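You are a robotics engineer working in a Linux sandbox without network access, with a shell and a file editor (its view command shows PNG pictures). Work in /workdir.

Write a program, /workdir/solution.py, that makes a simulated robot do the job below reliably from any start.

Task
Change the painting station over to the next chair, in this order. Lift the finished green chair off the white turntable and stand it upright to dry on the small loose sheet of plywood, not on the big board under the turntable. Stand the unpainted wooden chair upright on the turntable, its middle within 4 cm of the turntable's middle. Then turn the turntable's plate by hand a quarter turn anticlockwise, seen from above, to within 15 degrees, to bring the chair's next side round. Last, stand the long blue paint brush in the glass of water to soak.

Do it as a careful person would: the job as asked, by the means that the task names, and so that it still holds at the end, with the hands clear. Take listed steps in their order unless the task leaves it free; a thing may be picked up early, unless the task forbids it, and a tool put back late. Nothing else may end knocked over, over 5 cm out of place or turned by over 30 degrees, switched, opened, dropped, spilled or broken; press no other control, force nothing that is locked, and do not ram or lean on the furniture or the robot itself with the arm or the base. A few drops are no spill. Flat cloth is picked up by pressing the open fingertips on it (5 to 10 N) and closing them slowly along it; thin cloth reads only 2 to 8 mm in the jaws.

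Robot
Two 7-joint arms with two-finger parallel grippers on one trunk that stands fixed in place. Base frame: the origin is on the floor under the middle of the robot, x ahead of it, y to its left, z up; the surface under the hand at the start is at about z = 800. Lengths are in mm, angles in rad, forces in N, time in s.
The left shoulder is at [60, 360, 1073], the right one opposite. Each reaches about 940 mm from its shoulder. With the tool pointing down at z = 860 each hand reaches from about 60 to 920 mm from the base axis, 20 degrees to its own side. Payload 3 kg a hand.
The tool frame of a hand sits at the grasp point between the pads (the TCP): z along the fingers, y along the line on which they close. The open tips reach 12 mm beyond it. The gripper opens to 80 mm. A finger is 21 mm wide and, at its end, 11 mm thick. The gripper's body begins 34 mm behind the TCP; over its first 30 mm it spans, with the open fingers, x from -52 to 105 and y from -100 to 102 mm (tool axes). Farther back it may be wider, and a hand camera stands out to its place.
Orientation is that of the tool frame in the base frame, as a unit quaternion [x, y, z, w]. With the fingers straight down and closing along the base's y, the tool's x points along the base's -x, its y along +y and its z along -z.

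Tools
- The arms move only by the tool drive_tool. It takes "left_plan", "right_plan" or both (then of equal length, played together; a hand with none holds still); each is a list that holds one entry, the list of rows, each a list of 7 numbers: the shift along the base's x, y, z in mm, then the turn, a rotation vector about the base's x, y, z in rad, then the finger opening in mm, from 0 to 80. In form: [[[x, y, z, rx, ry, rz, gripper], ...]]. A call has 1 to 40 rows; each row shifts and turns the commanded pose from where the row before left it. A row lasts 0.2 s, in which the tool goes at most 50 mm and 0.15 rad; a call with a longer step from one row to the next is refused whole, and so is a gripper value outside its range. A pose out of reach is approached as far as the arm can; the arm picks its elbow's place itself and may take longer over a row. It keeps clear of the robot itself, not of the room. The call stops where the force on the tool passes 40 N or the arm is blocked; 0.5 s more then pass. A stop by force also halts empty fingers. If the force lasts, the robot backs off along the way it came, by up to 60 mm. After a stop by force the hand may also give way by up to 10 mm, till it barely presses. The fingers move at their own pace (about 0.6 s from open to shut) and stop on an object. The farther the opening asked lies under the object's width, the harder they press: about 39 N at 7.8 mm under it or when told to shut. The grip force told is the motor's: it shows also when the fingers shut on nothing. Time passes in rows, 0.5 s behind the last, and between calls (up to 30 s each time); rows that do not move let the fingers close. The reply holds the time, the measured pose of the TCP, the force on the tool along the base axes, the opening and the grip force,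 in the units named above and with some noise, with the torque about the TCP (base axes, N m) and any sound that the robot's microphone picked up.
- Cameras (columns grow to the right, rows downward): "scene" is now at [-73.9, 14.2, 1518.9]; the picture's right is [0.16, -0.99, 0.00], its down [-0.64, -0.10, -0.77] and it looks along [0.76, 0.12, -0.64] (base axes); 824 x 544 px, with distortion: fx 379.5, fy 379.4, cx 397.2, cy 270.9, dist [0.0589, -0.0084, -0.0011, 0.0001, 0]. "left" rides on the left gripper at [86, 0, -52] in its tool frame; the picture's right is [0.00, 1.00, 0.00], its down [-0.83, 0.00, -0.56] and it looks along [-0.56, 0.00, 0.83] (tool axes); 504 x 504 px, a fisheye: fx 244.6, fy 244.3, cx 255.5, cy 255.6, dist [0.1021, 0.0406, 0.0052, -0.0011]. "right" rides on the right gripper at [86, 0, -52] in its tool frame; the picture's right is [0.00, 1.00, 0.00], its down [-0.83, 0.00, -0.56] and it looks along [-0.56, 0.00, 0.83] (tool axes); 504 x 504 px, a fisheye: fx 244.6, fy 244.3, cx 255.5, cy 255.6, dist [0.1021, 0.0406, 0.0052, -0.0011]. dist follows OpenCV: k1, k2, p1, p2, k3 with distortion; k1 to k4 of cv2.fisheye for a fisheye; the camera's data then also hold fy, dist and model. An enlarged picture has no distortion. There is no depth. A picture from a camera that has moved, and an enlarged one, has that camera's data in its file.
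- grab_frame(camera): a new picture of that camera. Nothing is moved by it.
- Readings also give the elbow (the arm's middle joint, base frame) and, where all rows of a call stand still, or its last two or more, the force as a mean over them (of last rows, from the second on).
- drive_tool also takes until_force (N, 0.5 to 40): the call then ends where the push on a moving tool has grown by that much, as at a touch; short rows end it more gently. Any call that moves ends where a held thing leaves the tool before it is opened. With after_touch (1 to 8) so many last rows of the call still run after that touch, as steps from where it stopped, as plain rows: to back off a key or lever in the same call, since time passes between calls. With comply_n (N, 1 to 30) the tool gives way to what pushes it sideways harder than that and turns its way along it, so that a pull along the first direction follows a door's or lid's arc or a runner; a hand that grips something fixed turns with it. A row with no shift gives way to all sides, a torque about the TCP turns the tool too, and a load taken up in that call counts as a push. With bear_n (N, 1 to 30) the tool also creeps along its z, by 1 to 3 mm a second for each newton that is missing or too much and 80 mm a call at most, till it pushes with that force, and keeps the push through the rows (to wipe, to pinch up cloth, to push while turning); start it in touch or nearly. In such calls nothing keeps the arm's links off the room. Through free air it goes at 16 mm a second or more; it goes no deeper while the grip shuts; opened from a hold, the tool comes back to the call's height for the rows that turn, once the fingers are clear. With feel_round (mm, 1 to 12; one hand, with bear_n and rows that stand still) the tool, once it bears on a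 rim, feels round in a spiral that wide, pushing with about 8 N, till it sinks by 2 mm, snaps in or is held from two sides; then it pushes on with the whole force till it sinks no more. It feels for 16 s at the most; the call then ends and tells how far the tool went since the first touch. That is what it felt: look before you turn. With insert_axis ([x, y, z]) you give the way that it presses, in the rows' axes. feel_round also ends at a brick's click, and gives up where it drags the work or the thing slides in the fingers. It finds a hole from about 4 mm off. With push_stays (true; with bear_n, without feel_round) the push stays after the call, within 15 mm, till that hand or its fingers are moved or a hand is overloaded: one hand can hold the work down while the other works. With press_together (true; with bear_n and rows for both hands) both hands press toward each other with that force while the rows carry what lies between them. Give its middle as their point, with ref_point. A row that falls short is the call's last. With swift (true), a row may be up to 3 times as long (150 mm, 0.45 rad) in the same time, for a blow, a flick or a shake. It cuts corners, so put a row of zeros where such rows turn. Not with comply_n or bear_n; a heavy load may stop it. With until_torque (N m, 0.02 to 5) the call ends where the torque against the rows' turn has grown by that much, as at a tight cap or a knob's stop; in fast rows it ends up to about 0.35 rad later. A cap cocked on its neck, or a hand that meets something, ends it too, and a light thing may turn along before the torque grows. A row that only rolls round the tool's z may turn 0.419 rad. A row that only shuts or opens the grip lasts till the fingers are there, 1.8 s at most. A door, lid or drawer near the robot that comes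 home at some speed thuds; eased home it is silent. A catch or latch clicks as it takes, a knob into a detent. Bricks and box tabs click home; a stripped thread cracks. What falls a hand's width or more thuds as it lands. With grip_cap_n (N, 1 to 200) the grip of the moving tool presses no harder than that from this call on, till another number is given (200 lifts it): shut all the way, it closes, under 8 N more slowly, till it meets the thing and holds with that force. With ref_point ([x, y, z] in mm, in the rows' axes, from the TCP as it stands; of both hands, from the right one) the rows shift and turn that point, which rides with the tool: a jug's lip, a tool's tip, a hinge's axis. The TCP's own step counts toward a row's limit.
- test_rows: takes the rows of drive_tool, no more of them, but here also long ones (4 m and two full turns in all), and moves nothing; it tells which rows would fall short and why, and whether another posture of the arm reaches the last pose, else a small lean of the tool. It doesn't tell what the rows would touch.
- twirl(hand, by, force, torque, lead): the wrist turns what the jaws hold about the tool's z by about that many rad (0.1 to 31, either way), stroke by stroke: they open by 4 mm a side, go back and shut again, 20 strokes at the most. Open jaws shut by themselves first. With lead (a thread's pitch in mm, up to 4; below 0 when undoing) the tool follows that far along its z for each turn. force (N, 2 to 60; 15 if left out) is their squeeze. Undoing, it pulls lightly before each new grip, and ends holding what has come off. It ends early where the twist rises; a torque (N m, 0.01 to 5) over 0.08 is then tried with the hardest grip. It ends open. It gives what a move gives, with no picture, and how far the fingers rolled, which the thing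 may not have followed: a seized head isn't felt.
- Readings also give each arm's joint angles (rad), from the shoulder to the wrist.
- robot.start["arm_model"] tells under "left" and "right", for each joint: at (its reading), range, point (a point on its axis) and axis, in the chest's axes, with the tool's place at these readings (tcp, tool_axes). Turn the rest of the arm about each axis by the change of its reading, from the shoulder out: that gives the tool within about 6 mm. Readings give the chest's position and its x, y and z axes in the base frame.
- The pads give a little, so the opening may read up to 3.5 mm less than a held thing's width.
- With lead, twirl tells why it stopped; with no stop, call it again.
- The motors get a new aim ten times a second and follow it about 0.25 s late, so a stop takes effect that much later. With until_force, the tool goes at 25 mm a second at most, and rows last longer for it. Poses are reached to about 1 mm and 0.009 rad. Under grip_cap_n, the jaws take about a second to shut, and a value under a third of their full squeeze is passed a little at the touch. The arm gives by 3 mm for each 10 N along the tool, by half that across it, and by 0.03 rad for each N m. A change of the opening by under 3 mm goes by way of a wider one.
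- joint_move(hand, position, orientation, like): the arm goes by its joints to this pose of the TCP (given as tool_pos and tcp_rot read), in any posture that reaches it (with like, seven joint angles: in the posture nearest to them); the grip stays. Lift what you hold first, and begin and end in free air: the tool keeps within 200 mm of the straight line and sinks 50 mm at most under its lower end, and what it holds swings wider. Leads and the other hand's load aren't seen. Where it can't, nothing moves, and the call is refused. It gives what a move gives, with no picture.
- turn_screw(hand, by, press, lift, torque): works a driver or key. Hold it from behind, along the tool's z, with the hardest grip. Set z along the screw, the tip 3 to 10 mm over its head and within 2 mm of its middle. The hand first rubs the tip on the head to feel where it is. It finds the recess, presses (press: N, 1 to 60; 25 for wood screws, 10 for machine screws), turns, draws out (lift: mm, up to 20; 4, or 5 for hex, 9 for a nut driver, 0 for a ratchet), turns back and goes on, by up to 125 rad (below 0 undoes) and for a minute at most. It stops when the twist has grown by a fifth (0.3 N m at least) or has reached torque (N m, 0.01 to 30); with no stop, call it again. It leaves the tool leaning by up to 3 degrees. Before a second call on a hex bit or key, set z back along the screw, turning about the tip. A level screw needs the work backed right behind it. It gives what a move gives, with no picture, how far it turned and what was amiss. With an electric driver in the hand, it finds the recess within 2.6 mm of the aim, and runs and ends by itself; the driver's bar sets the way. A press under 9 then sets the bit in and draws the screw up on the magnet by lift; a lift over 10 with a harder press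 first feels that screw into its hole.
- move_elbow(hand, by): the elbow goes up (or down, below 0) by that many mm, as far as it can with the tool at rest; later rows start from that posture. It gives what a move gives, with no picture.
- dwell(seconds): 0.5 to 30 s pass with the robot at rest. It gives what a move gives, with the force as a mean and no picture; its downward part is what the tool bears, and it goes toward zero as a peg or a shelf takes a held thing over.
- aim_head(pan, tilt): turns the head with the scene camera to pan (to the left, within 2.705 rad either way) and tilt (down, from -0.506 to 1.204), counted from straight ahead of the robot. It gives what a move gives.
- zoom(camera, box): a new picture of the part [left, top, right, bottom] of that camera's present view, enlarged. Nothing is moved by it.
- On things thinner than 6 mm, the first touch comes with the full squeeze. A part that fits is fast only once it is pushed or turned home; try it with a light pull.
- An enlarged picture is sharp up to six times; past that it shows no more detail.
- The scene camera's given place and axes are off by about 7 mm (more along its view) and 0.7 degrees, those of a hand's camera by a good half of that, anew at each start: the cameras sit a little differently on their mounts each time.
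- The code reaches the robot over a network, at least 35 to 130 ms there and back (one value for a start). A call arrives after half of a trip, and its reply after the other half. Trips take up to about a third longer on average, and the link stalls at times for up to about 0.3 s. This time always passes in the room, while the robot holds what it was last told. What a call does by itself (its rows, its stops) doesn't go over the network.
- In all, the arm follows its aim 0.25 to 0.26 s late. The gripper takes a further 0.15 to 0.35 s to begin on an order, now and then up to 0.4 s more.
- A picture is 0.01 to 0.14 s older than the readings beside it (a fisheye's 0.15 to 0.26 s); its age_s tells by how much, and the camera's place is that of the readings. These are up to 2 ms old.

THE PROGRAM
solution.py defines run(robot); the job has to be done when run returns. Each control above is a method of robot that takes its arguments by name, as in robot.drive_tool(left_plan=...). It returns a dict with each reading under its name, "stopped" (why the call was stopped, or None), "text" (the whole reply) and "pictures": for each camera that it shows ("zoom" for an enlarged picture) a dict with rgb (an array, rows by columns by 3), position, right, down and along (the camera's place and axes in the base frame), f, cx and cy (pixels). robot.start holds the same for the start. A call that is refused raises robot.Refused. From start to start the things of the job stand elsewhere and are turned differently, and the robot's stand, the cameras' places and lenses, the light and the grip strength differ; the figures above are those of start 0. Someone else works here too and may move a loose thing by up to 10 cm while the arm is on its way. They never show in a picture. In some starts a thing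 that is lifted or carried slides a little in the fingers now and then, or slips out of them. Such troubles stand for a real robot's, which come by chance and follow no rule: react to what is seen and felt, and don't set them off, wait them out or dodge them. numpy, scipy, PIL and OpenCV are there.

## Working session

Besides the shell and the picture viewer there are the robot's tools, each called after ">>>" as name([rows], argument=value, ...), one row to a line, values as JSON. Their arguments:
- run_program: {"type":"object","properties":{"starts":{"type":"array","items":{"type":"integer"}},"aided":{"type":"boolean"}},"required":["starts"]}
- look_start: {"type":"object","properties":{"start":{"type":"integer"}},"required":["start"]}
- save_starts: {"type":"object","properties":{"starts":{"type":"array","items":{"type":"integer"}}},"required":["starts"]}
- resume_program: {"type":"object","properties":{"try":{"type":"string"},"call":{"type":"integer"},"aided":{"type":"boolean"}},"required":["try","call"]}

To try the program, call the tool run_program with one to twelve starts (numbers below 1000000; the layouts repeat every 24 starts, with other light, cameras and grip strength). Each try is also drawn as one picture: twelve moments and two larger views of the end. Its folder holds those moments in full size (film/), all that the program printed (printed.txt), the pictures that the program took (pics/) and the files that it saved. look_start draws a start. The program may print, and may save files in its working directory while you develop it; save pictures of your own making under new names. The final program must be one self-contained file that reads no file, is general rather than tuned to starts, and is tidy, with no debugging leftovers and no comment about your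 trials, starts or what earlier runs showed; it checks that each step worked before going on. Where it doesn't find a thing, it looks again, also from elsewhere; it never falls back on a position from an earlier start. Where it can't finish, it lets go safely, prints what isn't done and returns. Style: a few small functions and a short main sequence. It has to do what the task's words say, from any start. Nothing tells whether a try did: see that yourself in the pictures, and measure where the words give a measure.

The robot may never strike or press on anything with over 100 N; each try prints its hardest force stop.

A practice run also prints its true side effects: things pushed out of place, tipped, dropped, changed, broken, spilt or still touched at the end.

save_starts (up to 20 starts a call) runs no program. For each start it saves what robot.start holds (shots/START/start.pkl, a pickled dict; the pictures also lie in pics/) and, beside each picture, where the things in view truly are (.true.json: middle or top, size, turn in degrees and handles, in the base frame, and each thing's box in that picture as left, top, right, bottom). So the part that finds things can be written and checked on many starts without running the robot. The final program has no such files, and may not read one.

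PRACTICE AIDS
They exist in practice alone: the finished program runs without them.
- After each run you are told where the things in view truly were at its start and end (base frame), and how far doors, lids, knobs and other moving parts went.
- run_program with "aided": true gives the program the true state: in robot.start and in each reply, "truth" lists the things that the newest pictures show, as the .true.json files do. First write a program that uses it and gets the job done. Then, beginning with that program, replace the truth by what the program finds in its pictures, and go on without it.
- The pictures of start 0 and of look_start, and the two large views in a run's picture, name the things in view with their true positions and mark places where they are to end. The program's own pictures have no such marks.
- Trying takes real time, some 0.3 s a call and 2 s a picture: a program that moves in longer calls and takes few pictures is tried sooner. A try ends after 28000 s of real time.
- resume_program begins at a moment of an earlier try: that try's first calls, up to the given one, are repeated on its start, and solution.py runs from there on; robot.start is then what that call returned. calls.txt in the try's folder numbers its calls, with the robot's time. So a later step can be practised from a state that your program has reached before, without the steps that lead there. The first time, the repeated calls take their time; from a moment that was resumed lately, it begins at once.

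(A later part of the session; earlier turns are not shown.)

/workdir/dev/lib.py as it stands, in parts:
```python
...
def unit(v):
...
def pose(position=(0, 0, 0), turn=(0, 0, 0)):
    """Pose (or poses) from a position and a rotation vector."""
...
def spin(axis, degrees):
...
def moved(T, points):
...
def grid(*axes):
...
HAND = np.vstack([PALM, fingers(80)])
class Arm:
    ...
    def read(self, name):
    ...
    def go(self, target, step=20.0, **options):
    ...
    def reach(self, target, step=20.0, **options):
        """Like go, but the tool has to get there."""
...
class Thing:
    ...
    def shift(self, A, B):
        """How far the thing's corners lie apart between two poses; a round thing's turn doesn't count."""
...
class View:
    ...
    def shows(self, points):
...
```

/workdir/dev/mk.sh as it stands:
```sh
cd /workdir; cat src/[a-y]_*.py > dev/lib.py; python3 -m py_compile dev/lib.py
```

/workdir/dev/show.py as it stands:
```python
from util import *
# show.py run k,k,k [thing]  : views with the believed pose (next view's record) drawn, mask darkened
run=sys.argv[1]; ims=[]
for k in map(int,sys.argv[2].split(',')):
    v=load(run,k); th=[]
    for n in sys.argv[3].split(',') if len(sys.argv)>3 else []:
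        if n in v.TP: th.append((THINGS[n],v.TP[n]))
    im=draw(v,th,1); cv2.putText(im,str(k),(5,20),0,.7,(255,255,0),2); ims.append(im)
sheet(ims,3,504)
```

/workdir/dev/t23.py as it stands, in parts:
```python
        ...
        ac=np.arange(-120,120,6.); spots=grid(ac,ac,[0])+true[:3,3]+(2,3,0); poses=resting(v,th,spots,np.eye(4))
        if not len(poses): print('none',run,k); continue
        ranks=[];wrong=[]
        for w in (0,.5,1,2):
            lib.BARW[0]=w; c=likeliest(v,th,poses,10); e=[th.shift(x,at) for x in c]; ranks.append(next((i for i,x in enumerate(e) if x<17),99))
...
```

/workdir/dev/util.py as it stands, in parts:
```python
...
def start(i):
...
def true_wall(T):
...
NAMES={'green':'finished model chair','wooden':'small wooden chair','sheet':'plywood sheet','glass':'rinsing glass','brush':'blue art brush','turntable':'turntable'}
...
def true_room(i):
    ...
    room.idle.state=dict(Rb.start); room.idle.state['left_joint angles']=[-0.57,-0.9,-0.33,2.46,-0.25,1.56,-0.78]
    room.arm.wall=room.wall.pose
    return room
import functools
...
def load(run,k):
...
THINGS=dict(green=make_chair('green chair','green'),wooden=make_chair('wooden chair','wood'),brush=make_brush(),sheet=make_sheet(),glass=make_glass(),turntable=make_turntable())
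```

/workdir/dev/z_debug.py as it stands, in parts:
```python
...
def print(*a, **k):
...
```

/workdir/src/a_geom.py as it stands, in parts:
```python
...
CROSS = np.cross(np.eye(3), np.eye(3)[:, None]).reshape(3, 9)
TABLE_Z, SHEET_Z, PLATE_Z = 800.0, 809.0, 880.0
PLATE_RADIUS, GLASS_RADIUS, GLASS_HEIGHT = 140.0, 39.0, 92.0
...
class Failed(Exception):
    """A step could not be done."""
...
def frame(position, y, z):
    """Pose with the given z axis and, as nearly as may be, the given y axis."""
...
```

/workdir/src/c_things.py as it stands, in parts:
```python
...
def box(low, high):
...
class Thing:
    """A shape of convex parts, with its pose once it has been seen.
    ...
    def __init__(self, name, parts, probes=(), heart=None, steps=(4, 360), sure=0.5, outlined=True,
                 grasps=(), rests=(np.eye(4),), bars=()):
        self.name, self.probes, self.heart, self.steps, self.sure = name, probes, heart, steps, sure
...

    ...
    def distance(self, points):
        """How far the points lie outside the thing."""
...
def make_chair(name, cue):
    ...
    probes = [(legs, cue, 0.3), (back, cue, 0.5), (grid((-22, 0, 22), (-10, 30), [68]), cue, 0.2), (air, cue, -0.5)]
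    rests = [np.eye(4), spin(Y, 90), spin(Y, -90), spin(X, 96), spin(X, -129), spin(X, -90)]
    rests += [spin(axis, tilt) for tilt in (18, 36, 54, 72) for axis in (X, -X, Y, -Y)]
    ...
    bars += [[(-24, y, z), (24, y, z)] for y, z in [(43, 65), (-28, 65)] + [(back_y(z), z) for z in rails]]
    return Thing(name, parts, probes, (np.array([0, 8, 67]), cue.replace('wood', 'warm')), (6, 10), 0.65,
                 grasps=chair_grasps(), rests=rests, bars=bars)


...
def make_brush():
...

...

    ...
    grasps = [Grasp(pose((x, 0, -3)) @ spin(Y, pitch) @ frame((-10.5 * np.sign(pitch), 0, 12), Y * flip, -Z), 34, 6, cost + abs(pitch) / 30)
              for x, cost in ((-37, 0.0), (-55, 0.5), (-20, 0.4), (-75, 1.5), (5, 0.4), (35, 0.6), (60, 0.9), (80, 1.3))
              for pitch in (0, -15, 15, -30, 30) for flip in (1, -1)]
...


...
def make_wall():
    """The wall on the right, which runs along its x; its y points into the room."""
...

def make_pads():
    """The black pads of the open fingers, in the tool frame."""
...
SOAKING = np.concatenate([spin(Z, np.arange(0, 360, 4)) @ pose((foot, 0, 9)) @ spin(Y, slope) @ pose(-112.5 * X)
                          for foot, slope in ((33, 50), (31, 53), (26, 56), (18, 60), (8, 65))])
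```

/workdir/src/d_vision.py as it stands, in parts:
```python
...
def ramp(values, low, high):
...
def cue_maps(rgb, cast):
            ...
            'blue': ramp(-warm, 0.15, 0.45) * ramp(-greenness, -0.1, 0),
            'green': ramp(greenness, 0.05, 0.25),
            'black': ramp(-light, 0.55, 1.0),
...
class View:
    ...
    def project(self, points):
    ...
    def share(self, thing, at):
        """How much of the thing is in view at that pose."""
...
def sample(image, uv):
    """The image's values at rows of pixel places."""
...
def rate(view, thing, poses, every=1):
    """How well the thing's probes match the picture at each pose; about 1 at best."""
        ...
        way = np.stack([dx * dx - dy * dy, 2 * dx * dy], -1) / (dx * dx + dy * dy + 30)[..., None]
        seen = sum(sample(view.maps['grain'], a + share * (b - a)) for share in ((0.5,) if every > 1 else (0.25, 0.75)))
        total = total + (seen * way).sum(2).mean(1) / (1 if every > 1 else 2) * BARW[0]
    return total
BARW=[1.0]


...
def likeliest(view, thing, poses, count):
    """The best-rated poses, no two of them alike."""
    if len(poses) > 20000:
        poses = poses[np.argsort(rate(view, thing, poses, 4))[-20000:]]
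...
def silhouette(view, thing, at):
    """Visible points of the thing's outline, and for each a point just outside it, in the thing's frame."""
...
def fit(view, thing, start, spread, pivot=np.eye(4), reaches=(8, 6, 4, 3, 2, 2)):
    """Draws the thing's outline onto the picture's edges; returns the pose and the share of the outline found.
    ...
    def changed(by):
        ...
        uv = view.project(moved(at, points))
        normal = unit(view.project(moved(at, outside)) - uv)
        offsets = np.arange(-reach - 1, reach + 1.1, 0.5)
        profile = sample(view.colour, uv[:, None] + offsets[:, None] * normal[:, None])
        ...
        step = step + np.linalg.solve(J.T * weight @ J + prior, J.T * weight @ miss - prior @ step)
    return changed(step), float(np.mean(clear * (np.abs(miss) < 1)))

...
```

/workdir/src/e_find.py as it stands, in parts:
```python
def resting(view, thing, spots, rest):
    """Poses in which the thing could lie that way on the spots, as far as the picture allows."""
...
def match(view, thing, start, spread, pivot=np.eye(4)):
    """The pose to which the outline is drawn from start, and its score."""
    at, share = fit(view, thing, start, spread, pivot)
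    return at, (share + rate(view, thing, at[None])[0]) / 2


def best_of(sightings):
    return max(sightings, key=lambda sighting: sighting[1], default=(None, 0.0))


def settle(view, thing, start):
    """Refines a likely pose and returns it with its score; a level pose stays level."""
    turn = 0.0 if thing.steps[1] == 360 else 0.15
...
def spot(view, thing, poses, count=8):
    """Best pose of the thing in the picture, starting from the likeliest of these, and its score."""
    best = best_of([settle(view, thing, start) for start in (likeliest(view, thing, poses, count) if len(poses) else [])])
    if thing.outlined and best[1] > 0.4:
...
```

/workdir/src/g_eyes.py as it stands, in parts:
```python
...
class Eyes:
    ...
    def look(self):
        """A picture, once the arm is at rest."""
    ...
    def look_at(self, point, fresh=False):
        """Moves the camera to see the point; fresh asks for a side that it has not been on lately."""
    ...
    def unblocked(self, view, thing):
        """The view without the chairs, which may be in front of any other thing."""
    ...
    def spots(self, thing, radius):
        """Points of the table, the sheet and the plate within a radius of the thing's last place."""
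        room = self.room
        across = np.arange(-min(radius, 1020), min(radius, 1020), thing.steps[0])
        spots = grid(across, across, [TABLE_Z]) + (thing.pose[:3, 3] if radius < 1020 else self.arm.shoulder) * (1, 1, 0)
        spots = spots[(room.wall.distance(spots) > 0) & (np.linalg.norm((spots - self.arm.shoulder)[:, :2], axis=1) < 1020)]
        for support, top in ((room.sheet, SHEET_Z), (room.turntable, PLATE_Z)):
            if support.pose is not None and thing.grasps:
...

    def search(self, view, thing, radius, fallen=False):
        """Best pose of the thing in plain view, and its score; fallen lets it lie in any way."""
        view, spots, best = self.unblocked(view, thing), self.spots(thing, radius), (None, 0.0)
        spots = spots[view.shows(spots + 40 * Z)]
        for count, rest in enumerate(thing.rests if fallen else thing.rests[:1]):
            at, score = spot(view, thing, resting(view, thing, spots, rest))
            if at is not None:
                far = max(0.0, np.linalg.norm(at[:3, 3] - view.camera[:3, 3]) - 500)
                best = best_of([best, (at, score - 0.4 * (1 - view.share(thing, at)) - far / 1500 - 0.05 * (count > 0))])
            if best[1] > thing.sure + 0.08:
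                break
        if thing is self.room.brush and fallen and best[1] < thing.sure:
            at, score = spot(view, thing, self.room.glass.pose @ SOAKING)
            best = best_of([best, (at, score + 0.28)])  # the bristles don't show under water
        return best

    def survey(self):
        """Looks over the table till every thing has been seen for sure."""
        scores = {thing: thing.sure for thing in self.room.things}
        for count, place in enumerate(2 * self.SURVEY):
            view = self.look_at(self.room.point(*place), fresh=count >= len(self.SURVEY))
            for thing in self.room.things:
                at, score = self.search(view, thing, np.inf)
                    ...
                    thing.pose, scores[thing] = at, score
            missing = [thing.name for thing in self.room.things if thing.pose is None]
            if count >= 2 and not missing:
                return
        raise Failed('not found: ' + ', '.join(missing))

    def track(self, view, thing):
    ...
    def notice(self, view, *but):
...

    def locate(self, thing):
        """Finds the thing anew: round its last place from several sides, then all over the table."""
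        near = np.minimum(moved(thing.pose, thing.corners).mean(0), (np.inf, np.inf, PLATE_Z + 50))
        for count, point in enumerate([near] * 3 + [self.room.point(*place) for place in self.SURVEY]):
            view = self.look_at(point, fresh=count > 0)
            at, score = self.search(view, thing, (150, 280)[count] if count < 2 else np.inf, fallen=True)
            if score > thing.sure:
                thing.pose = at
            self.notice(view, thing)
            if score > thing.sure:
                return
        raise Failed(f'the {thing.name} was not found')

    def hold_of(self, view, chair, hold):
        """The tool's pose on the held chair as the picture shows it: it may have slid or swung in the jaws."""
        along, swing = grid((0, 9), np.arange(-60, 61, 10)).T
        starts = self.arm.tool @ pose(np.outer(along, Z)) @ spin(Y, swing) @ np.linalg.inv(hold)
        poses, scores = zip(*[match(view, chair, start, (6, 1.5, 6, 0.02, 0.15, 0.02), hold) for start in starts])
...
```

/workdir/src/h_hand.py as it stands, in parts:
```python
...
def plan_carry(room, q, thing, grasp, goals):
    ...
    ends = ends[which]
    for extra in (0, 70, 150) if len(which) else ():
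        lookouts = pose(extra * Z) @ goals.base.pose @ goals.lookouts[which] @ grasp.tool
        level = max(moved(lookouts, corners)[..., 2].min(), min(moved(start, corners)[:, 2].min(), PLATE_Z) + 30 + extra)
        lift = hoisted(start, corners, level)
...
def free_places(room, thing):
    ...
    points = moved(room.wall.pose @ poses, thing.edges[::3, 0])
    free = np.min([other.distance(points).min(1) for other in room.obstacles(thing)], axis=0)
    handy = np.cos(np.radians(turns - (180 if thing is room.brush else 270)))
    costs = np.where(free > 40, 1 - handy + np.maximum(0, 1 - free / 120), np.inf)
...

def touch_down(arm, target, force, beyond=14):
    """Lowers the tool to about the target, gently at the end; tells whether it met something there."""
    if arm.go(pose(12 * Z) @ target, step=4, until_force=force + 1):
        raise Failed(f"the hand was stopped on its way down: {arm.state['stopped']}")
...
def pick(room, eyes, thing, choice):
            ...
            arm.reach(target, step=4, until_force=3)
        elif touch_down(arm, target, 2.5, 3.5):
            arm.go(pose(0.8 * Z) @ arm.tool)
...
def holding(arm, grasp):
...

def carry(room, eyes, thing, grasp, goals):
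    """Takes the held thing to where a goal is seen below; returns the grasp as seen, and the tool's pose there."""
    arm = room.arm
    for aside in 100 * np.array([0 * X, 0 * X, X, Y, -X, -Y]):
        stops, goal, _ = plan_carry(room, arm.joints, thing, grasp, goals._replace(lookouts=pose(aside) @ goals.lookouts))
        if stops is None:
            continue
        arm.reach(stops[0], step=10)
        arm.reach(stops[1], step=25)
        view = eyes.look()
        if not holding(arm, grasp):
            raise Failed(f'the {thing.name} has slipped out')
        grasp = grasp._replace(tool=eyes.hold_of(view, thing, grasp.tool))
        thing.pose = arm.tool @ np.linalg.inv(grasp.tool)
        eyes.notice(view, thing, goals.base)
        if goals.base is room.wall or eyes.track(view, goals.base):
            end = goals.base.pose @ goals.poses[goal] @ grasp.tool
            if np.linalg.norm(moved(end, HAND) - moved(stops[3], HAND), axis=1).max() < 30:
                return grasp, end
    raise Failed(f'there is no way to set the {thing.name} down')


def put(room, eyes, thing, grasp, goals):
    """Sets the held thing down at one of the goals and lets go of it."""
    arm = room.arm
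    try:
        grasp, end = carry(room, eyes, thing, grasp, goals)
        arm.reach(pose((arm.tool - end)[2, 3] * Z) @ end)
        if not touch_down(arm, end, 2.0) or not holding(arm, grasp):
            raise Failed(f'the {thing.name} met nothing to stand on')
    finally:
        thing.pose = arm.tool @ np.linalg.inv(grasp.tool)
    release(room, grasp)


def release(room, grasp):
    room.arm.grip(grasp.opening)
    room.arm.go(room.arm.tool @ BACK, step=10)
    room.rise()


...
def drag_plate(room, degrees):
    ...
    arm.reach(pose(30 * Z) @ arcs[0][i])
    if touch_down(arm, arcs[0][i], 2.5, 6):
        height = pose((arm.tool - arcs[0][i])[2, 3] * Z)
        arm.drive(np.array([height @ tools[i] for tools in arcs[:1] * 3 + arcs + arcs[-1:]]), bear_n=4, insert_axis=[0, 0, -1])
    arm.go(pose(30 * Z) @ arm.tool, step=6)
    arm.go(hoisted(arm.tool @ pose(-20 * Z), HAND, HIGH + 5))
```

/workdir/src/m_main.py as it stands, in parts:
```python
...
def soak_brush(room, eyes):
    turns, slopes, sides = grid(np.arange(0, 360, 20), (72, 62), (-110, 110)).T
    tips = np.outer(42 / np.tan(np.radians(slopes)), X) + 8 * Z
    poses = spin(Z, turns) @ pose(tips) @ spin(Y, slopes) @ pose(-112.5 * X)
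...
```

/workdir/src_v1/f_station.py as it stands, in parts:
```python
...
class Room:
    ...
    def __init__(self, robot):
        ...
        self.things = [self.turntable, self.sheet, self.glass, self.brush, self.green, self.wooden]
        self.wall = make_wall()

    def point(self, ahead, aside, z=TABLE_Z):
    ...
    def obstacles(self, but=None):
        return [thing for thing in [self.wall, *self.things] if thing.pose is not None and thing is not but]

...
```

```bash
cd /workdir; cp -r src src_v2; python3 - <<'E'
import re
p='src/d_vision.py'; s=open(p).read()
s=s.replace("""        seen = sum(sample(view.maps['grain'], a + share * (b - a)) for share in ((0.5,) if every > 1 else (0.25, 0.75)))
        total = total + (seen * way).sum(2).mean(1) / (1 if every > 1 else 2) * BARW[0]
    return total
BARW=[1.0]
""","""        seen = [sample(view.maps['grain'], a + share * (b - a)) for share in ((0.5,) if every > 1 else (0.25, 0.75))]
        total = total + 0.7 * (np.mean(seen, axis=0) * way).sum(2).mean(1)
    return total
""")
s=s.replace("'green': ramp(greenness, 0.05, 0.25)","'green': ramp(greenness, 0.04, 0.18)")
s=s.replace("""        normal = unit(view.project(moved(at, outside)) - uv)
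        offsets""","""        outward = view.project(moved(at, outside)) - uv
        normal = unit(outward)
        offsets""")
s=s.replace("""    return changed(step), float(np.mean(clear * (np.abs(miss) < 1)))""","""    return changed(step), float(np.mean(clear * (np.abs(miss) < np.maximum(1, 1.2 * np.linalg.norm(outward, axis=1)))))""")
open(p,'w').write(s)
p='src/e_find.py'; s=open(p).read()
s=s.replace("""    at, share = fit(view, thing, start, spread, pivot)
    return at, (share + rate(view, thing, at[None])[0]) / 2
""","""    at, share = fit(view, thing, start, spread, pivot)
    points, outside = silhouette(view, thing, at)
    if not len(thing.bars) or len(points) < 12:
        return at, (share + rate(view, thing, at[None])[0]) / 2 if share else 0.0
    uv = view.project(moved(at, points))
    outward = view.project(moved(at, outside)) - uv
    outward = unit(outward) * np.maximum(1.5, 2 * np.linalg.norm(outward, axis=1, keepdims=True))
    within, without = sample(view.maps[thing.probes[0][1]], np.array([uv - outward, uv + 1.5 * outward])).mean(1)
    return at, 0.6 * share + 0.4 * within - 0.2 * without
""")
open(p,'w').write(s)
E
sh dev/mk.sh
cat > dev/t26.py <<'E'
# chair search benchmark over the aided runs: search round the true place, and all over
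from util import *
n=sys.argv[1]; th=THINGS[n]; R=[]
runs=sys.argv[2].split(',') if len(sys.argv)>2 else ['008_start4']+['009_start%d'%i for i in (0,1,2,3,5,10)]
for run in runs:
    out=[]
    for k in range(1,len(glob.glob(f'../runs/{run}/view*.pkl'))):
        d=pickle.load(open(f'../runs/{run}/view{k:02d}.pkl','rb')); t=d['truth'].get(NAMES[n])
        if not t or t['tilt']>0 or t['centre'][2] not in (885,894,965): continue
        dist=np.linalg.norm(np.array(t['centre'])-d['picture']['position'])
        if dist>560: continue
        v=load(run,k); true=v.TP[n]
        if v.share(th,true)<.8: continue
        at0,s0=settle(v,th,true)
        ac=np.arange(-150,150,6.); spots=grid(ac,ac,[0])+true[:3,3]+(2,3,0); poses=resting(v,th,spots,np.eye(4))
        t0=time.time(); at,s=spot(v,th,poses)
        far=poses[th.shift(poses,true)>30]; W=[settle(v,th,x) for x in likeliest(v,th,far,8)] if len(far) else []; W=[w[1] for w in W if th.shift(w[0],at0)>18]
        e=999 if at is None else th.shift(at,true)
        R.append((s0,s,e,max(W,default=0),dist))
        out.append(f'{k}:d{dist:.0f} {s0:.2f}/{s:.2f} e{e:.0f} w{max(W,default=0):.2f}') if (e>12 or s<.75 or max(W,default=0)>.62) else 0
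    print(run,' | '.join(out),flush=True)
R=np.array(R); print(n,len(R),'true',np.percentile(R[:,0],[0,5,25,50]),'wrong',np.percentile(R[:,3],[50,90,100]),'err',np.percentile(R[:,2],[50,90,100]))
E
cd dev; export OMP_NUM_THREADS=1; (timeout 560 python3 t26.py wooden > /tmp/w.txt 2>&1 &) ; timeout 560 python3 t26.py green > /tmp/g.txt 2>&1; sleep 20; cat /tmp/w.txt /tmp/g.txt
```

```text
008_start4 1:d335 0.67/0.71 e11 w0.51 | 15:d322 0.86/0.85 e3 w0.72
009_start0 1:d274 0.88/0.88 e3 w0.69 | 15:d345 0.84/0.92 e4 w0.70
009_start1 10:d339 0.85/0.85 e3 w0.63 | 13:d339 0.84/0.84 e3 w0.63 | 16:d339 0.84/0.85 e3 w0.63 | 23:d293 0.85/0.86 e2 w0.65
009_start2 
008_start4 1:d391 0.94/0.94 e2 w0.64
009_start0 1:d400 0.94/0.95 e3 w0.62
009_start1 1:d399 0.91/0.92 e3 w0.69 | 4:d225 0.72/0.72 e2 w0.34 | 5:d224 0.69/0.70 e2 w0.30 | 7:d334 0.73/0.74 e1 w0.45 | 29:d501 0.80/0.76 e47 w0.76 | 32:d416 0.85/0.87 e7 w0.83
009_start2 
009_start3 1:d397 0.94/0.94 e4 w0.67 | 4:d224 0.75/0.73 e3 w0.32 | 13:d437 0.86/0.86 e2 w0.63 | 19:d532 0.77/0.58 e55 w0.58 | 22:d425 0.82/0.83 e3 w0.69 | 25:d530 0.77/0.56 e54 w0.56 | 31:d423 0.82/0.84 e3 w0.69
009_start5 1:d438 0.90/0.91 e16 w0.63 | 8:d343 0.92/0.92 e4 w0.69
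009_start10 8:d324 0.77/0.78 e2 w0.67 | 16:d426 0.60/0.50 e22 w0.49
green 40 true [0.6  0.72 0.77 0.81] wrong [0.56 0.69 0.83] err [ 3.01 16.68 55.09]
```

```bash
sleep 45; cat /tmp/w.txt; cd /workdir/dev; python3 show.py 009_start1 29,32,1 green; cp m0.png m1.png; python3 show.py 009_start3 19,25,22 green
```

```text
008_start4 1:d335 0.67/0.71 e11 w0.51 | 15:d322 0.86/0.85 e3 w0.72
009_start0 1:d274 0.88/0.88 e3 w0.69 | 15:d345 0.84/0.92 e4 w0.70
009_start1 10:d339 0.85/0.85 e3 w0.63 | 13:d339 0.84/0.84 e3 w0.63 | 16:d339 0.84/0.85 e3 w0.63 | 23:d293 0.85/0.86 e2 w0.65
009_start2 
009_start3 
009_start5 1:d296 0.89/0.89 e2 w0.68 | 17:d294 0.83/0.83 e3 w0.68 | 18:d298 0.85/0.86 e3 w0.63 | 19:d295 0.82/0.83 e4 w0.67 | 20:d298 0.84/0.86 e3 w0.64 | 21:d295 0.82/0.83 e4 w0.67
```

View /workdir/dev/m1.png

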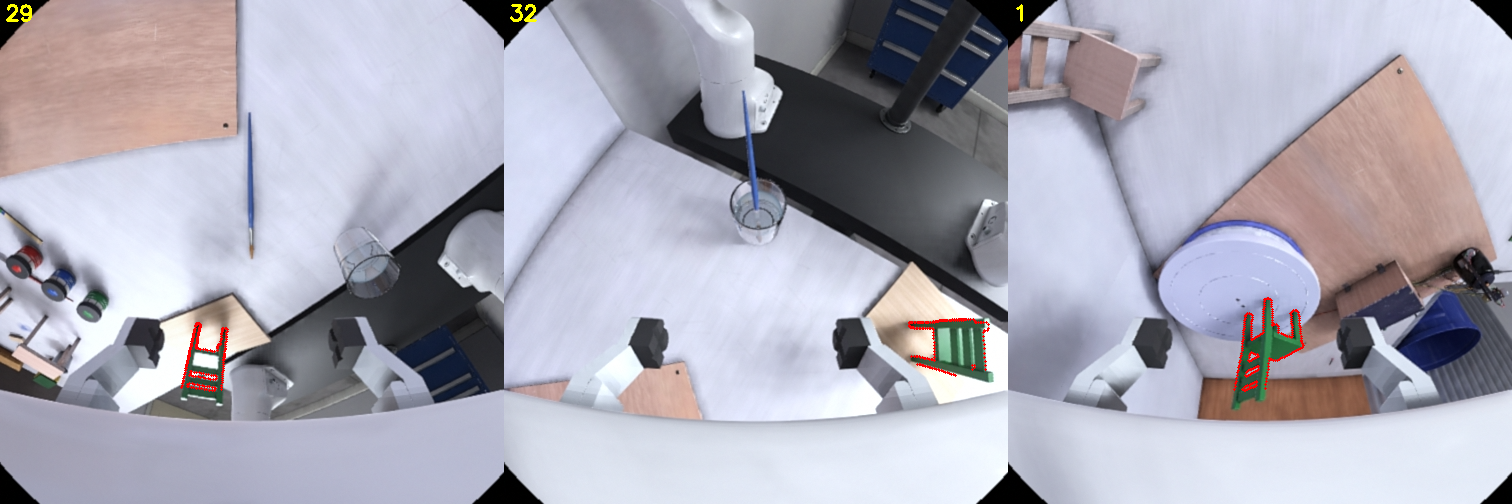

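```bash
cd /workdir/dev; cat /tmp/w.txt | tail -2; cat > t27.py <<'E'
from util import *
from collections import defaultdict
D=defaultdict(list)
for i in range(24):
    Rb,T=start(i); W=true_wall(T)@pose(187*Y); Wi=np.linalg.inv(W)
    for n,t in T.items():
        c=t.get('centre',t.get('top'))
        D[n].append((i,*moved(Wi,np.array([c],float))[0].round(),t.get('size')))
for n,r in D.items():
    a=np.array([x[1:4] for x in r]); print(n,len(r),a.min(0),a.max(0),r[0][4])
for n in ('blue art brush','small wooden chair','plywood sheet','rinsing glass'):
    print(n,[(x[0],int(x[1]),int(x[2])) for x in D[n]])
E
python3 t27.py
```

```text
009_start10 2:d318 0.88/0.88 e1 w0.64
wooden 58 true [0.67 0.74 0.82 0.84] wrong [0.52 0.67 0.72] err [ 2.59  3.79 10.79]
finished model chair 24 [-60. -48. 165.] [ 85.  86. 165.] [72.0, 90.0, 170.0]
plywood sheet 24 [-599.  402.    4.] [-419.  649.    4.] [225.0, 164.0, 9.0]
small wooden chair 24 [-350. -133.   85.] [-175.    3.   85.] [72.0, 90.0, 170.0]
turntable 24 [ 0.  0. 80.] [ 0.  0. 80.] [190.0, 190.0]
turntable plate 24 [ 0.  0. 72.] [ 0.  0. 72.] None
blue art brush 24 [-634.  -85.    5.] [-438.  306.    5.] [225.0, 9.0, 10.0]
rinsing glass 24 [-650.   12.   46.] [-414.  393.   46.] [80.0, 78.0, 92.0]
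teach arm upper link 18 [-61. 449. 127.] [-60. 449. 127.] None
teach arm fore link 18 [-70. 423.  90.] [-69. 424.  90.] None
teach arm hand 11 [-75. 439.  38.] [-74. 440.  38.] None
lid of the green paint 19 [-354.  636.   45.] [-353.  636.   45.] [52.0, 51.0, 12.0]
lid of the blue paint 17 [-274.  636.   45.] [-273.  636.   45.] [52.0, 51.0, 12.0]
teach arm swivel 11 [-37. 473.  84.] [-36. 474.  84.] None
lid of the red paint 11 [-194.  636.   45.] [-193.  636.   45.] [52.0, 51.0, 12.0]
pot of green paint 14 [-354.  636.   23.] [-353.  636.   23.] [48.0, 48.0, 47.0]
pot of blue paint 13 [-274.  636.   23.] [-273.  636.   23.] [48.0, 48.0, 47.0]
green signal wire 2 [ -1. 439.  63.] [ -1. 439.  63.] None
blue art brush [(0, -584, 264), (1, -597, 83), (2, -590, -53), (3, -634, 60), (4, -447, 169), (5, -507, -85), (6, -611, 169), (7, -597, 192), (8, -453, -41), (9, -483, 150), (10, -554, 9), (11, -465, 103), (12, -438, 306), (13, -590, -70), (14, -458, 276), (15, -518, -63), (16, -584, -33), (17, -508, -28), (18, -522, 8), (19, -478, -12), (20, -496, -81), (21, -450, 226), (22, -601, 145), (23, -550, -68)]
small wooden chair [(0, -278, -27), (1, -350, -133), (2, -231, -34), (3, -349, -90), (4, -202, -97), (5, -312, -132), (6, -251, -50), (7, -175, -110), (8, -268, -97), (9, -322, -102), (10, -246, -68), (11, -227, -27), (12, -245, -128), (13, -305, -69), (14, -251, -13), (15, -247, -74), (16, -222, -84), (17, -255, -34), (18, -176, -105), (19, -303, -78), (20, -327, 3), (21, -177, -86), (22, -245, -9), (23, -260, -112)]
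plywood sheet [(0, -534, 648), (1, -589, 548), (2, -546, 519), (3, -540, 435), (4, -523, 533), (5, -448, 412), (6, -599, 529), (7, -599, 412), (8, -526, 560), (9, -514, 536), (10, -419, 445), (11, -545, 544), (12, -538, 649), (13, -574, 615), (14, -424, 451), (15, -430, 452), (16, -489, 402), (17, -498, 617), (18, -574, 543), (19, -545, 488), (20, -542, 571), (21, -575, 505), (22, -486, 472), (23, -543, 426)]
rinsing glass [(0, -430, 138), (1, -621, 194), (2, -631, 61), (3, -552, 237), (4, -642, 347), (5, -421, 146), (6, -461, 20), (7, -424, 69), (8, -505, 163), (9, -638, 265), (10, -450, 167), (11, -642, 205), (12, -441, 140), (13, -423, 109), (14, -650, 177), (15, -614, 97), (16, -430, 45), (17, -466, 393), (18, -414, 275), (19, -484, 237), (20, -475, 248), (21, -431, 12), (22, -419, 75), (23, -626, 132)]
```

```bash
cd /workdir/dev; cat > t28.py <<'E'
from util import *
from scipy.optimize import minimize
# board: multi-view edge fit of a top rectangle
data=[]
for i in (1,2,3,5,10):
    Rb,T=start(i); W=true_wall(T)@pose(187*Y); run=f'009_start{i}'
    for k in range(1,len(glob.glob(f'../runs/{run}/view*.pkl')),2):
        v=load(run,k)
        if np.linalg.norm(v.camera[:3,3]-W[:3,3])<650 and v.shows(moved(W,np.array([[-300.,200,12]])))[0]: data.append((v,W))
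print(len(data))
def pts(p,m):
    cx,cy,a,l,w,z=p; t=np.linspace(-.97,.97,30)
    P=np.vstack([np.c_[t*l/2,0*t+s*(w/2+m),0*t+z] for s in(1,-1)]+[np.c_[0*t+s*(l/2+m),t*w/2,0*t+z] for s in(1,-1)])
    return moved(pose((cx,cy,0))@spin(Z,a),P)
def cost(p):
    tot=0
    for v,W in data:
        a,b=[v.project(moved(W,pts(p,m)))[None] for m in(-5,5)]
        tot+=((sample(v.maps['warm'],a)-sample(v.maps['warm'],b))*sample(v.clear,a)).mean()
    return -tot/len(data)
for z in (0,6,12,18):
    r=minimize(lambda p:cost([*p,z]),[-19,182,-46,529,472],method='Nelder-Mead',options=dict(initial_simplex=np.array([-19,182,-46,529,472])+np.vstack([np.zeros(5),np.diag([10,10,1,20,20])]),xatol=.2,fatol=1e-4,maxfev=400)); print(z,r.x,r.fun)
E
OMP_NUM_THREADS=1 timeout 500 python3 t28.py
```

```text
19
0 [-23.28 186.67 -45.53 528.72 467.94] -0.16489143669605255
6 [-15.63 175.74 -45.57 549.39 467.74] -0.19334834814071655
12 [-10.55 181.57 -45.91 540.42 484.59] -0.21385617554187775
18 [-14.24 179.16 -45.91 532.32 479.05] -0.19717615842819214
```

```bash
cd /workdir; python3 - <<'E'
def sub(p,a,b):
    s=open(p).read(); assert s.count(a)==1,(p,a,s.count(a)); open(p,'w').write(s.replace(a,b))
sub('src/a_geom.py',"TABLE_Z, SHEET_Z, PLATE_Z = 800.0, 809.0, 880.0","TABLE_Z, SHEET_Z, BOARD_Z, PLATE_Z = 800.0, 809.0, 812.0, 880.0")
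sub('src/c_things.py',"(6, 10), 0.65,","(6, 10), 0.66,")
sub('src/c_things.py',"((-37, 0.0), (-55, 0.5), (-20, 0.4), (-75, 1.5), (5, 0.4)","((-37, 0.0), (-52, 0.9), (-20, 0.2), (5, 0.4)")
sub('src/c_things.py',"def make_pads():",'''def make_fittings():
    """The big board, and the control box, teach arm, pots and model table; from the turntable, in the wall's axes."""
    def block(x, y, turn, length, width, height):
        return moved(pose((x, y, 0)) @ spin(Z, turn), box((-length / 2, -width / 2, 0), (length / 2, width / 2, height)))

    others = [block(62, 298, -46, 150, 140, 78), block(-42, 457, 0, 110, 110, 150), block(-274, 636, 0, 215, 55, 52),
              block(-313, 866, 0, 135, 135, 101)]
    return Thing('board', [block(-11, 181, -46, 540, 482, BOARD_Z - TABLE_Z)]), Thing('other things', others)


def make_pads():''')
sub('src/f_station.py',"        self.wall = make_wall()\n","        self.wall, (self.board, self.others) = make_wall(), make_fittings()\n")
sub('src/f_station.py',"        return [thing for thing in [self.wall, *self.things] if thing.pose is not None and thing is not but]",
"""        things = [self.wall, self.others, self.turntable, self.glass, self.brush, self.green, self.wooden]
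        return [thing for thing in things if thing.pose is not None and thing is not but]""")
sub('src/g_eyes.py',"((room.sheet, SHEET_Z), (room.turntable, PLATE_Z))","((room.sheet, SHEET_Z), (room.board, BOARD_Z), (room.turntable, PLATE_Z))")
sub('src/g_eyes.py','''"""Points of the table, the sheet and the plate within''','''"""Points of the table and what lies flat on it, within''')
s=open('src/g_eyes.py').read()
a=s.index("    def search(self"); b=s.index("    def survey(self")
s=s[:a]+'''    def search(self, view, thing, radius, fallen=False):
        """Best pose of the thing in plain view, and its score; fallen lets it lie in any way."""
        def weighed(at, score):
            if at is None:
                return at, score
            far = max(0.0, np.linalg.norm(at[:3, 3] - view.camera[:3, 3]) - 500)
            return at, score - 0.4 * (1 - view.share(thing, at)) - far / 1500

        view, spots = self.unblocked(view, thing), self.spots(thing, radius)
        spots = spots[view.shows(spots + 40 * Z)]
        best = weighed(*spot(view, thing, resting(view, thing, spots, np.eye(4))))
        if fallen and thing.outlined:
            best = best_of([best, weighed(*settle(view, thing, thing.pose))])
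            if best[1] < thing.sure + 0.12:
                poses = [at for rest in thing.rests for at in likeliest(view, thing, resting(view, thing, spots, rest), 4)]
                best = best_of([best, weighed(*spot(view, thing, np.array(poses), 20))])
        elif fallen and best[1] < thing.sure:
            at, score = spot(view, thing, self.room.glass.pose @ SOAKING)
            best = best_of([best, (at, score + 0.28)])  # the bristles don't show under water
        return best

'''+s[b:]
s=s.replace("""            if count >= 2 and not missing:
                return
""","""            if count >= 2 and not missing:
                room.board.pose = room.others.pose = frame(room.turntable.pose[:3, 3], room.wall.pose[:3, 1], Z)
                return
""")
s=s.replace("""        scores = {thing: thing.sure for thing in self.room.things}
        for count, place in enumerate(2 * self.SURVEY):
            view = self.look_at(self.room.point(*place), fresh=count >= len(self.SURVEY))
            for thing in self.room.things:""","""        room = self.room
        scores = {thing: thing.sure for thing in room.things}
        for count, place in enumerate(2 * self.SURVEY):
            view = self.look_at(room.point(*place), fresh=count >= len(self.SURVEY))
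            for thing in room.things:""").replace("for thing in self.room.things if thing.pose is None]","for thing in room.things if thing.pose is None]")
a=s.index("    def locate(self"); b=s.index("    def hold_of(self")
s=s[:a]+'''    def locate(self, thing):
        """Finds the thing anew, round its last place and then all over the table; a doubtful sighting needs a second."""
        near, guesses = np.minimum(moved(thing.pose, thing.corners).mean(0), (np.inf, np.inf, PLATE_Z + 50)), [thing.pose]
        for count, point in enumerate([near] * 3 + [self.room.point(*place) for place in self.SURVEY]):
            for again in (False, True):
                view = self.look_at(point, fresh=count > 0 or again)
                at, score = self.search(view, thing, (150, 280)[count] if count < 2 else np.inf, fallen=True)
                if score <= thing.sure:
                    break
                thing.pose, point = at, moved(at, thing.corners).mean(0)
                if score > thing.sure + 0.12 or thing.shift(np.array(guesses), at).min() < 20:
                    self.notice(view, thing)
                    return
                guesses.append(at)
        raise Failed(f'the {thing.name} was not found')

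'''+s[b:]
open('src/g_eyes.py','w').write(s)
sub('src/c_things.py',"grasps=(), rests=(np.eye(4),), bars=())","grasps=(), rests=(), bars=())")
sub('src/c_things.py',"rests = [np.eye(4), spin(Y, 90)","rests = [spin(Y, 90)")
sub('src/d_vision.py',"""    if len(poses) > 20000:""","""    if not len(poses):
        return []
    if len(poses) > 20000:""")
sub('src/e_find.py',"for start in (likeliest(view, thing, poses, count) if len(poses) else [])])","for start in likeliest(view, thing, poses, count)])")
sub('src/h_hand.py',"""    for extra in (0, 70, 150) if len(which) else ():""","""    floor = PLATE_Z if room.turntable.distance(moved(start, corners)).min() < 25 else TABLE_Z
    for extra in (0, 70, 150) if len(which) else ():""")
sub('src/h_hand.py',"min(moved(start, corners)[:, 2].min(), PLATE_Z) + 30 + extra)","floor + 30 + extra)")
sub('src/h_hand.py',"for other in room.obstacles(thing)], axis=0)\n    handy","for other in room.obstacles(thing) + [room.sheet, room.board]], axis=0)\n    handy")
s=open('src/h_hand.py').read()
a=s.index("def carry("); b=s.index("def release(")
s=s[:a]+'''def carry(room, eyes, thing, grasp, goals):
    """Takes the held thing near a goal and looks at both; returns the grasp as seen, and the goal's pose."""
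    arm, seen = room.arm, goals.base is room.wall
    for count in range(4):
        higher = pose(70 * Z * (count == 1 and not seen))
        stops, goal, _ = plan_carry(room, arm.joints, thing, grasp, goals._replace(lookouts=higher @ goals.lookouts))
        if stops is None:
            continue
        arm.reach(stops[0], step=10)
        arm.reach(stops[1], step=25)
        view = eyes.look()
        if not holding(arm, grasp):
            raise Failed(f'the {thing.name} has slipped out')
        if thing.outlined:
            grasp = grasp._replace(tool=eyes.hold_of(view, thing, grasp.tool))
        thing.pose = arm.tool @ np.linalg.inv(grasp.tool)
        eyes.notice(view, thing, goals.base)
        seen = goals.base is room.wall or eyes.track(view, goals.base) or seen
        place = goals.base.pose @ goals.poses[goal]
        if (seen or count) and np.linalg.norm(moved(place @ grasp.tool, HAND) - moved(stops[3], HAND), axis=1).max() < 30:
            return grasp, place
    raise Failed(f'there is no way to set the {thing.name} down')


def put(room, eyes, thing, grasp, goals):
    """Sets the held thing down at one of the goals and lets go of it."""
    arm, doubt = room.arm, 14 if thing.outlined else 28
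    try:
        grasp, place = carry(room, eyes, thing, grasp, goals)
        end = place @ grasp.tool
        arm.reach(pose((arm.tool - end)[2, 3] * Z) @ end)
        if not touch_down(arm, end, 2.0, doubt, doubt) or not holding(arm, grasp):
            raise Failed(f'the {thing.name} met nothing to stand on')
    finally:
        thing.pose = arm.tool @ np.linalg.inv(grasp.tool)
    release(room, grasp)
    thing.pose = place


'''+s[b:]
s=s.replace('''def touch_down(arm, target, force, beyond=14):
    """Lowers the tool to about the target, gently at the end; tells whether it met something there."""
    if arm.go(pose(12 * Z) @ target''','''def touch_down(arm, target, force, before, beyond):
    """Lowers the tool; tells whether it met something between so far before and beyond the target."""
    if arm.go(pose(before * Z) @ target''')
s=s.replace("touch_down(arm, target, 2.5, 3.5)","touch_down(arm, target, 2.5, 14, 3.5)").replace("touch_down(arm, arcs[0][i], 2.5, 6)","touch_down(arm, arcs[0][i], 2.5, 12, 6)")
s=s.replace("""bear_n=4, insert_axis=[0, 0, -1])
""","""bear_n=4, insert_axis=[0, 0, -1])
        room.wooden.pose = pose(centre, np.radians(degrees) * Z) @ pose(-centre) @ room.wooden.pose
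""")
open('src/h_hand.py','w').write(s)
sub('src/m_main.py',"np.outer(42 / np.tan","np.outer(32 / np.tan")
sub('dev/util.py',"    room.arm.wall=room.wall.pose\n","    room.arm.wall=room.wall.pose; room.board.pose=room.others.pose=frame(room.turntable.pose[:3,3],room.wall.pose[:3,1],Z)\n")
E
sh dev/mk.sh; cd dev; export OMP_NUM_THREADS=1; (timeout 560 python3 t9.py "range(0,12)" > /tmp/a.txt 2>&1 &) ; timeout 560 python3 t9.py "range(12,24)" > /tmp/b.txt 2>&1; sleep 15; cat /tmp/a.txt /tmp/b.txt
```

```text
0 green w67 x  0 c0.5 tilt 30 cam-0.5 st0.2 cl 20 put1.7 gc0.0 r2 2s | woode w67 x  0 c0.3 tilt 81 cam 1.0 st0.4 cl 27 put3.7 gc1.3 r2 5s | brush w 6 x-37 c0.0 tilt  0 cam 0.0 st0.0 cl 38 put1.8 gc0.0 r1 7s
1 green w 8 x-28 c0.0 tilt 31 cam 0.5 st0.0 cl 17 put1.5 gc0.0 r1 5s | woode w67 x  0 c0.5 tilt 60 cam 0.9 st0.0 cl 16 put2.9 gc0.0 r1 3s | brush NONE, aside:True
2 green w 8 x-28 c0.0 tilt 31 cam 0.5 st0.0 cl 17 put1.5 gc0.0 r1 4s | woode w 8 x 28 c0.0 tilt 17 cam 0.3 st0.0 cl 15 put1.7 gc0.0 r1 5s | brush NONE, aside:True
3 green w 8 x-28 c0.0 tilt 31 cam 0.5 st0.0 cl 17 put1.5 gc0.0 r1 5s | woode w 8 x-28 c0.0 tilt 75 cam 1.0 st0.1 cl 23 put1.7 gc0.0 r1 3s | brush w 6 x-55 c1.9 tilt 30 cam 0.5 st0.8 cl 11 put4.1 gc0.3 r1 3s
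4 green w 8 x 28 c0.0 tilt 46 cam 0.7 st0.1 cl 14 put1.4 gc0.0 r1 3s | woode w 8 x-28 c0.0 tilt 31 cam 0.5 st0.0 cl 17 put1.7 gc0.0 r1 3s | brush w 6 x-37 c0.0 tilt  0 cam 0.0 st0.0 cl 38 put2.0 gc0.0 r1 7s
5 green w67 x  0 c0.3 tilt 39 cam 0.6 st0.2 cl 14 put1.9 gc0.0 r2 3s | woode w67 x  0 c0.3 tilt 54 cam 0.8 st0.0 cl 14 put2.6 gc0.0 r2 3s | brush NONE, aside:True
6 green w67 x  0 c0.3 tilt 84 cam 1.0 st0.3 cl 21 put3.0 gc0.0 r2 4s | woode w67 x  0 c0.3 tilt 81 cam 1.0 st0.1 cl 27 put1.8 gc0.0 r2 4s | brush w 6 x-30 c0.5 tilt 15 cam 0.3 st0.1 cl 26 put3.0 gc0.0 r1 4s
7 green w67 x  0 c0.3 tilt 54 cam 0.8 st0.0 cl 14 put1.9 gc0.0 r1 5s | woode w 8 x 28 c0.0 tilt 31 cam 0.5 st0.0 cl 17 put1.9 gc0.0 r1 3s | brush w 6 x-30 c0.5 tilt 15 cam 0.3 st0.2 cl 26 put3.5 gc0.0 r1 4s
8 green w 8 x 28 c0.0 tilt 31 cam 0.5 st0.1 cl 17 put1.6 gc0.0 r2 3s | woode w 8 x 28 c0.0 tilt 31 cam 0.5 st0.0 cl 17 put1.5 gc0.0 r1 3s | brush w 6 x-20 c0.2 tilt  0 cam 0.0 st0.3 cl 16 put3.9 gc0.3 r1 3s
9 green w67 x  0 c0.3 tilt 21 cam 0.4 st0.0 cl 17 put1.4 gc0.0 r1 3s | woode w 8 x-28 c0.0 tilt 31 cam 0.5 st0.0 cl 17 put1.7 gc0.0 r1 3s | brush w 6 x-30 c0.5 tilt 15 cam 0.3 st0.0 cl 22 put2.6 gc0.0 r1 4s
10 green w 8 x-28 c0.0 tilt 60 cam 0.9 st0.1 cl 19 put1.6 gc0.0 r2 5s | woode w 8 x 28 c0.0 tilt  9 cam-0.0 st0.0 cl 18 put1.7 gc0.0 r2 5s | brush w 6 x-30 c0.5 tilt 15 cam 0.3 st0.1 cl 26 put2.8 gc0.0 r1 5s
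11 green w 8 x 28 c0.0 tilt  9 cam-0.0 st0.0 cl 18 put1.4 gc0.0 r1 3s | woode w 8 x-28 c0.0 tilt  9 cam-0.0 st0.0 cl 18 put1.4 gc0.0 r1 2s | brush w 6 x-44 c0.5 tilt 15 cam 0.3 st0.3 cl 26 put2.2 gc0.0 r1 5s
12 green w 8 x 28 c0.0 tilt  9 cam-0.0 st0.0 cl 18 put1.4 gc0.0 r1 4s | woode w 8 x-28 c0.0 tilt 31 cam 0.5 st0.0 cl 17 put2.7 gc0.0 r2 3s | brush w 6 x-37 c0.0 tilt  0 cam 0.0 st0.0 cl 19 put1.9 gc0.0 r1 5s
13 green w67 x  0 c0.5 tilt 60 cam 0.9 st0.1 cl 16 put2.0 gc0.0 r1 5s | woode w 8 x 28 c0.0 tilt 17 cam 0.3 st0.0 cl 15 put1.7 gc0.0 r2 5s | brush NONE, aside:True
14 green w 8 x 28 c0.0 tilt 31 cam 0.5 st0.0 cl 17 put1.4 gc0.0 r1 4s | woode w 8 x 28 c0.0 tilt  9 cam-0.0 st0.0 cl 18 put1.5 gc0.0 r1 3s | brush w 6 x-37 c0.0 tilt  0 cam 0.0 st0.0 cl 38 put1.7 gc0.0 r2 4s
15 green w 8 x 28 c0.0 tilt 31 cam 0.5 st0.0 cl 17 put1.4 gc0.0 r1 3s | woode w 8 x-28 c0.0 tilt 31 cam 0.5 st0.0 cl 17 put1.5 gc0.0 r1 3s | brush w 6 x-44 c0.5 tilt 15 cam 0.3 st0.4 cl  8 put3.4 gc0.0 r1 3s
16 green w67 x  0 c0.3 tilt 39 cam 0.6 st0.0 cl 14 put1.5 gc0.0 r1 4s | woode w 8 x 28 c0.0 tilt 17 cam 0.3 st0.0 cl 14 put2.2 gc0.0 r1 3s | brush w 6 x-37 c0.0 tilt  0 cam 0.0 st0.9 cl 17 put3.5 gc0.0 r1 4s
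17 green w 8 x-28 c0.0 tilt 31 cam 0.5 st0.0 cl 17 put1.5 gc0.0 r1 4s | woode w 8 x-28 c0.0 tilt 17 cam 0.3 st0.0 cl 15 put1.5 gc0.0 r1 3s | brush w 6 x-20 c0.2 tilt  0 cam 0.0 st0.4 cl 28 put3.5 gc0.3 r1 4s
18 green w 8 x-28 c0.0 tilt 31 cam 0.5 st0.0 cl 17 put1.9 gc0.0 r2 4s | woode w 8 x-28 c0.0 tilt 90 cam 1.0 st0.4 cl 19 put3.4 gc0.0 r2 2s | brush w 6 x-55 c1.9 tilt 30 cam 0.5 st0.6 cl 11 put3.9 gc0.3 r1 3s
19 green w 8 x-28 c0.0 tilt 31 cam-0.5 st0.0 cl 17 put1.5 gc0.0 r1 4s | woode w67 x  0 c0.5 tilt 45 cam 0.7 st0.3 cl 15 put1.9 gc0.0 r1 3s | brush w 6 x-37 c0.0 tilt  0 cam 0.0 st0.0 cl 28 put2.1 gc0.0 r1 3s
20 green w67 x  0 c0.3 tilt 39 cam 0.6 st0.0 cl 14 put1.7 gc0.0 r2 6s | woode w 8 x-28 c0.0 tilt 31 cam 0.5 st0.0 cl 17 put2.1 gc0.0 r2 3s | brush w 6 x-30 c0.5 tilt 15 cam 0.3 st0.0 cl 26 put3.0 gc0.0 r2 4s
21 green w67 x  0 c0.3 tilt 39 cam 0.6 st0.0 cl 14 put1.6 gc0.0 r2 3s | woode w67 x  0 c0.3 tilt 39 cam 0.6 st0.0 cl 14 put2.0 gc0.0 r2 5s | brush w 6 x-37 c0.0 tilt  0 cam 0.0 st0.0 cl 38 put1.9 gc0.0 r1 6s
22 green w 8 x-28 c0.0 tilt 31 cam 0.5 st0.0 cl 17 put1.4 gc0.0 r1 5s | woode w 8 x-28 c0.0 tilt 31 cam 0.5 st0.0 cl 17 put1.5 gc0.0 r1 4s | brush w 6 x-45 c1.4 tilt 15 cam-0.3 st1.4 cl 12 put3.9 gc0.0 r1 4s
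23 green w67 x  0 c0.5 tilt 60 cam 0.9 st0.1 cl 16 put1.7 gc0.0 r1 7s | woode w67 x  0 c0.5 tilt 45 cam 0.7 st0.1 cl 15 put2.1 gc0.0 r1 3s | brush w 6 x-30 c0.5 tilt 15 cam 0.3 st0.1 cl 15 put3.2 gc0.0 r1 3s
```

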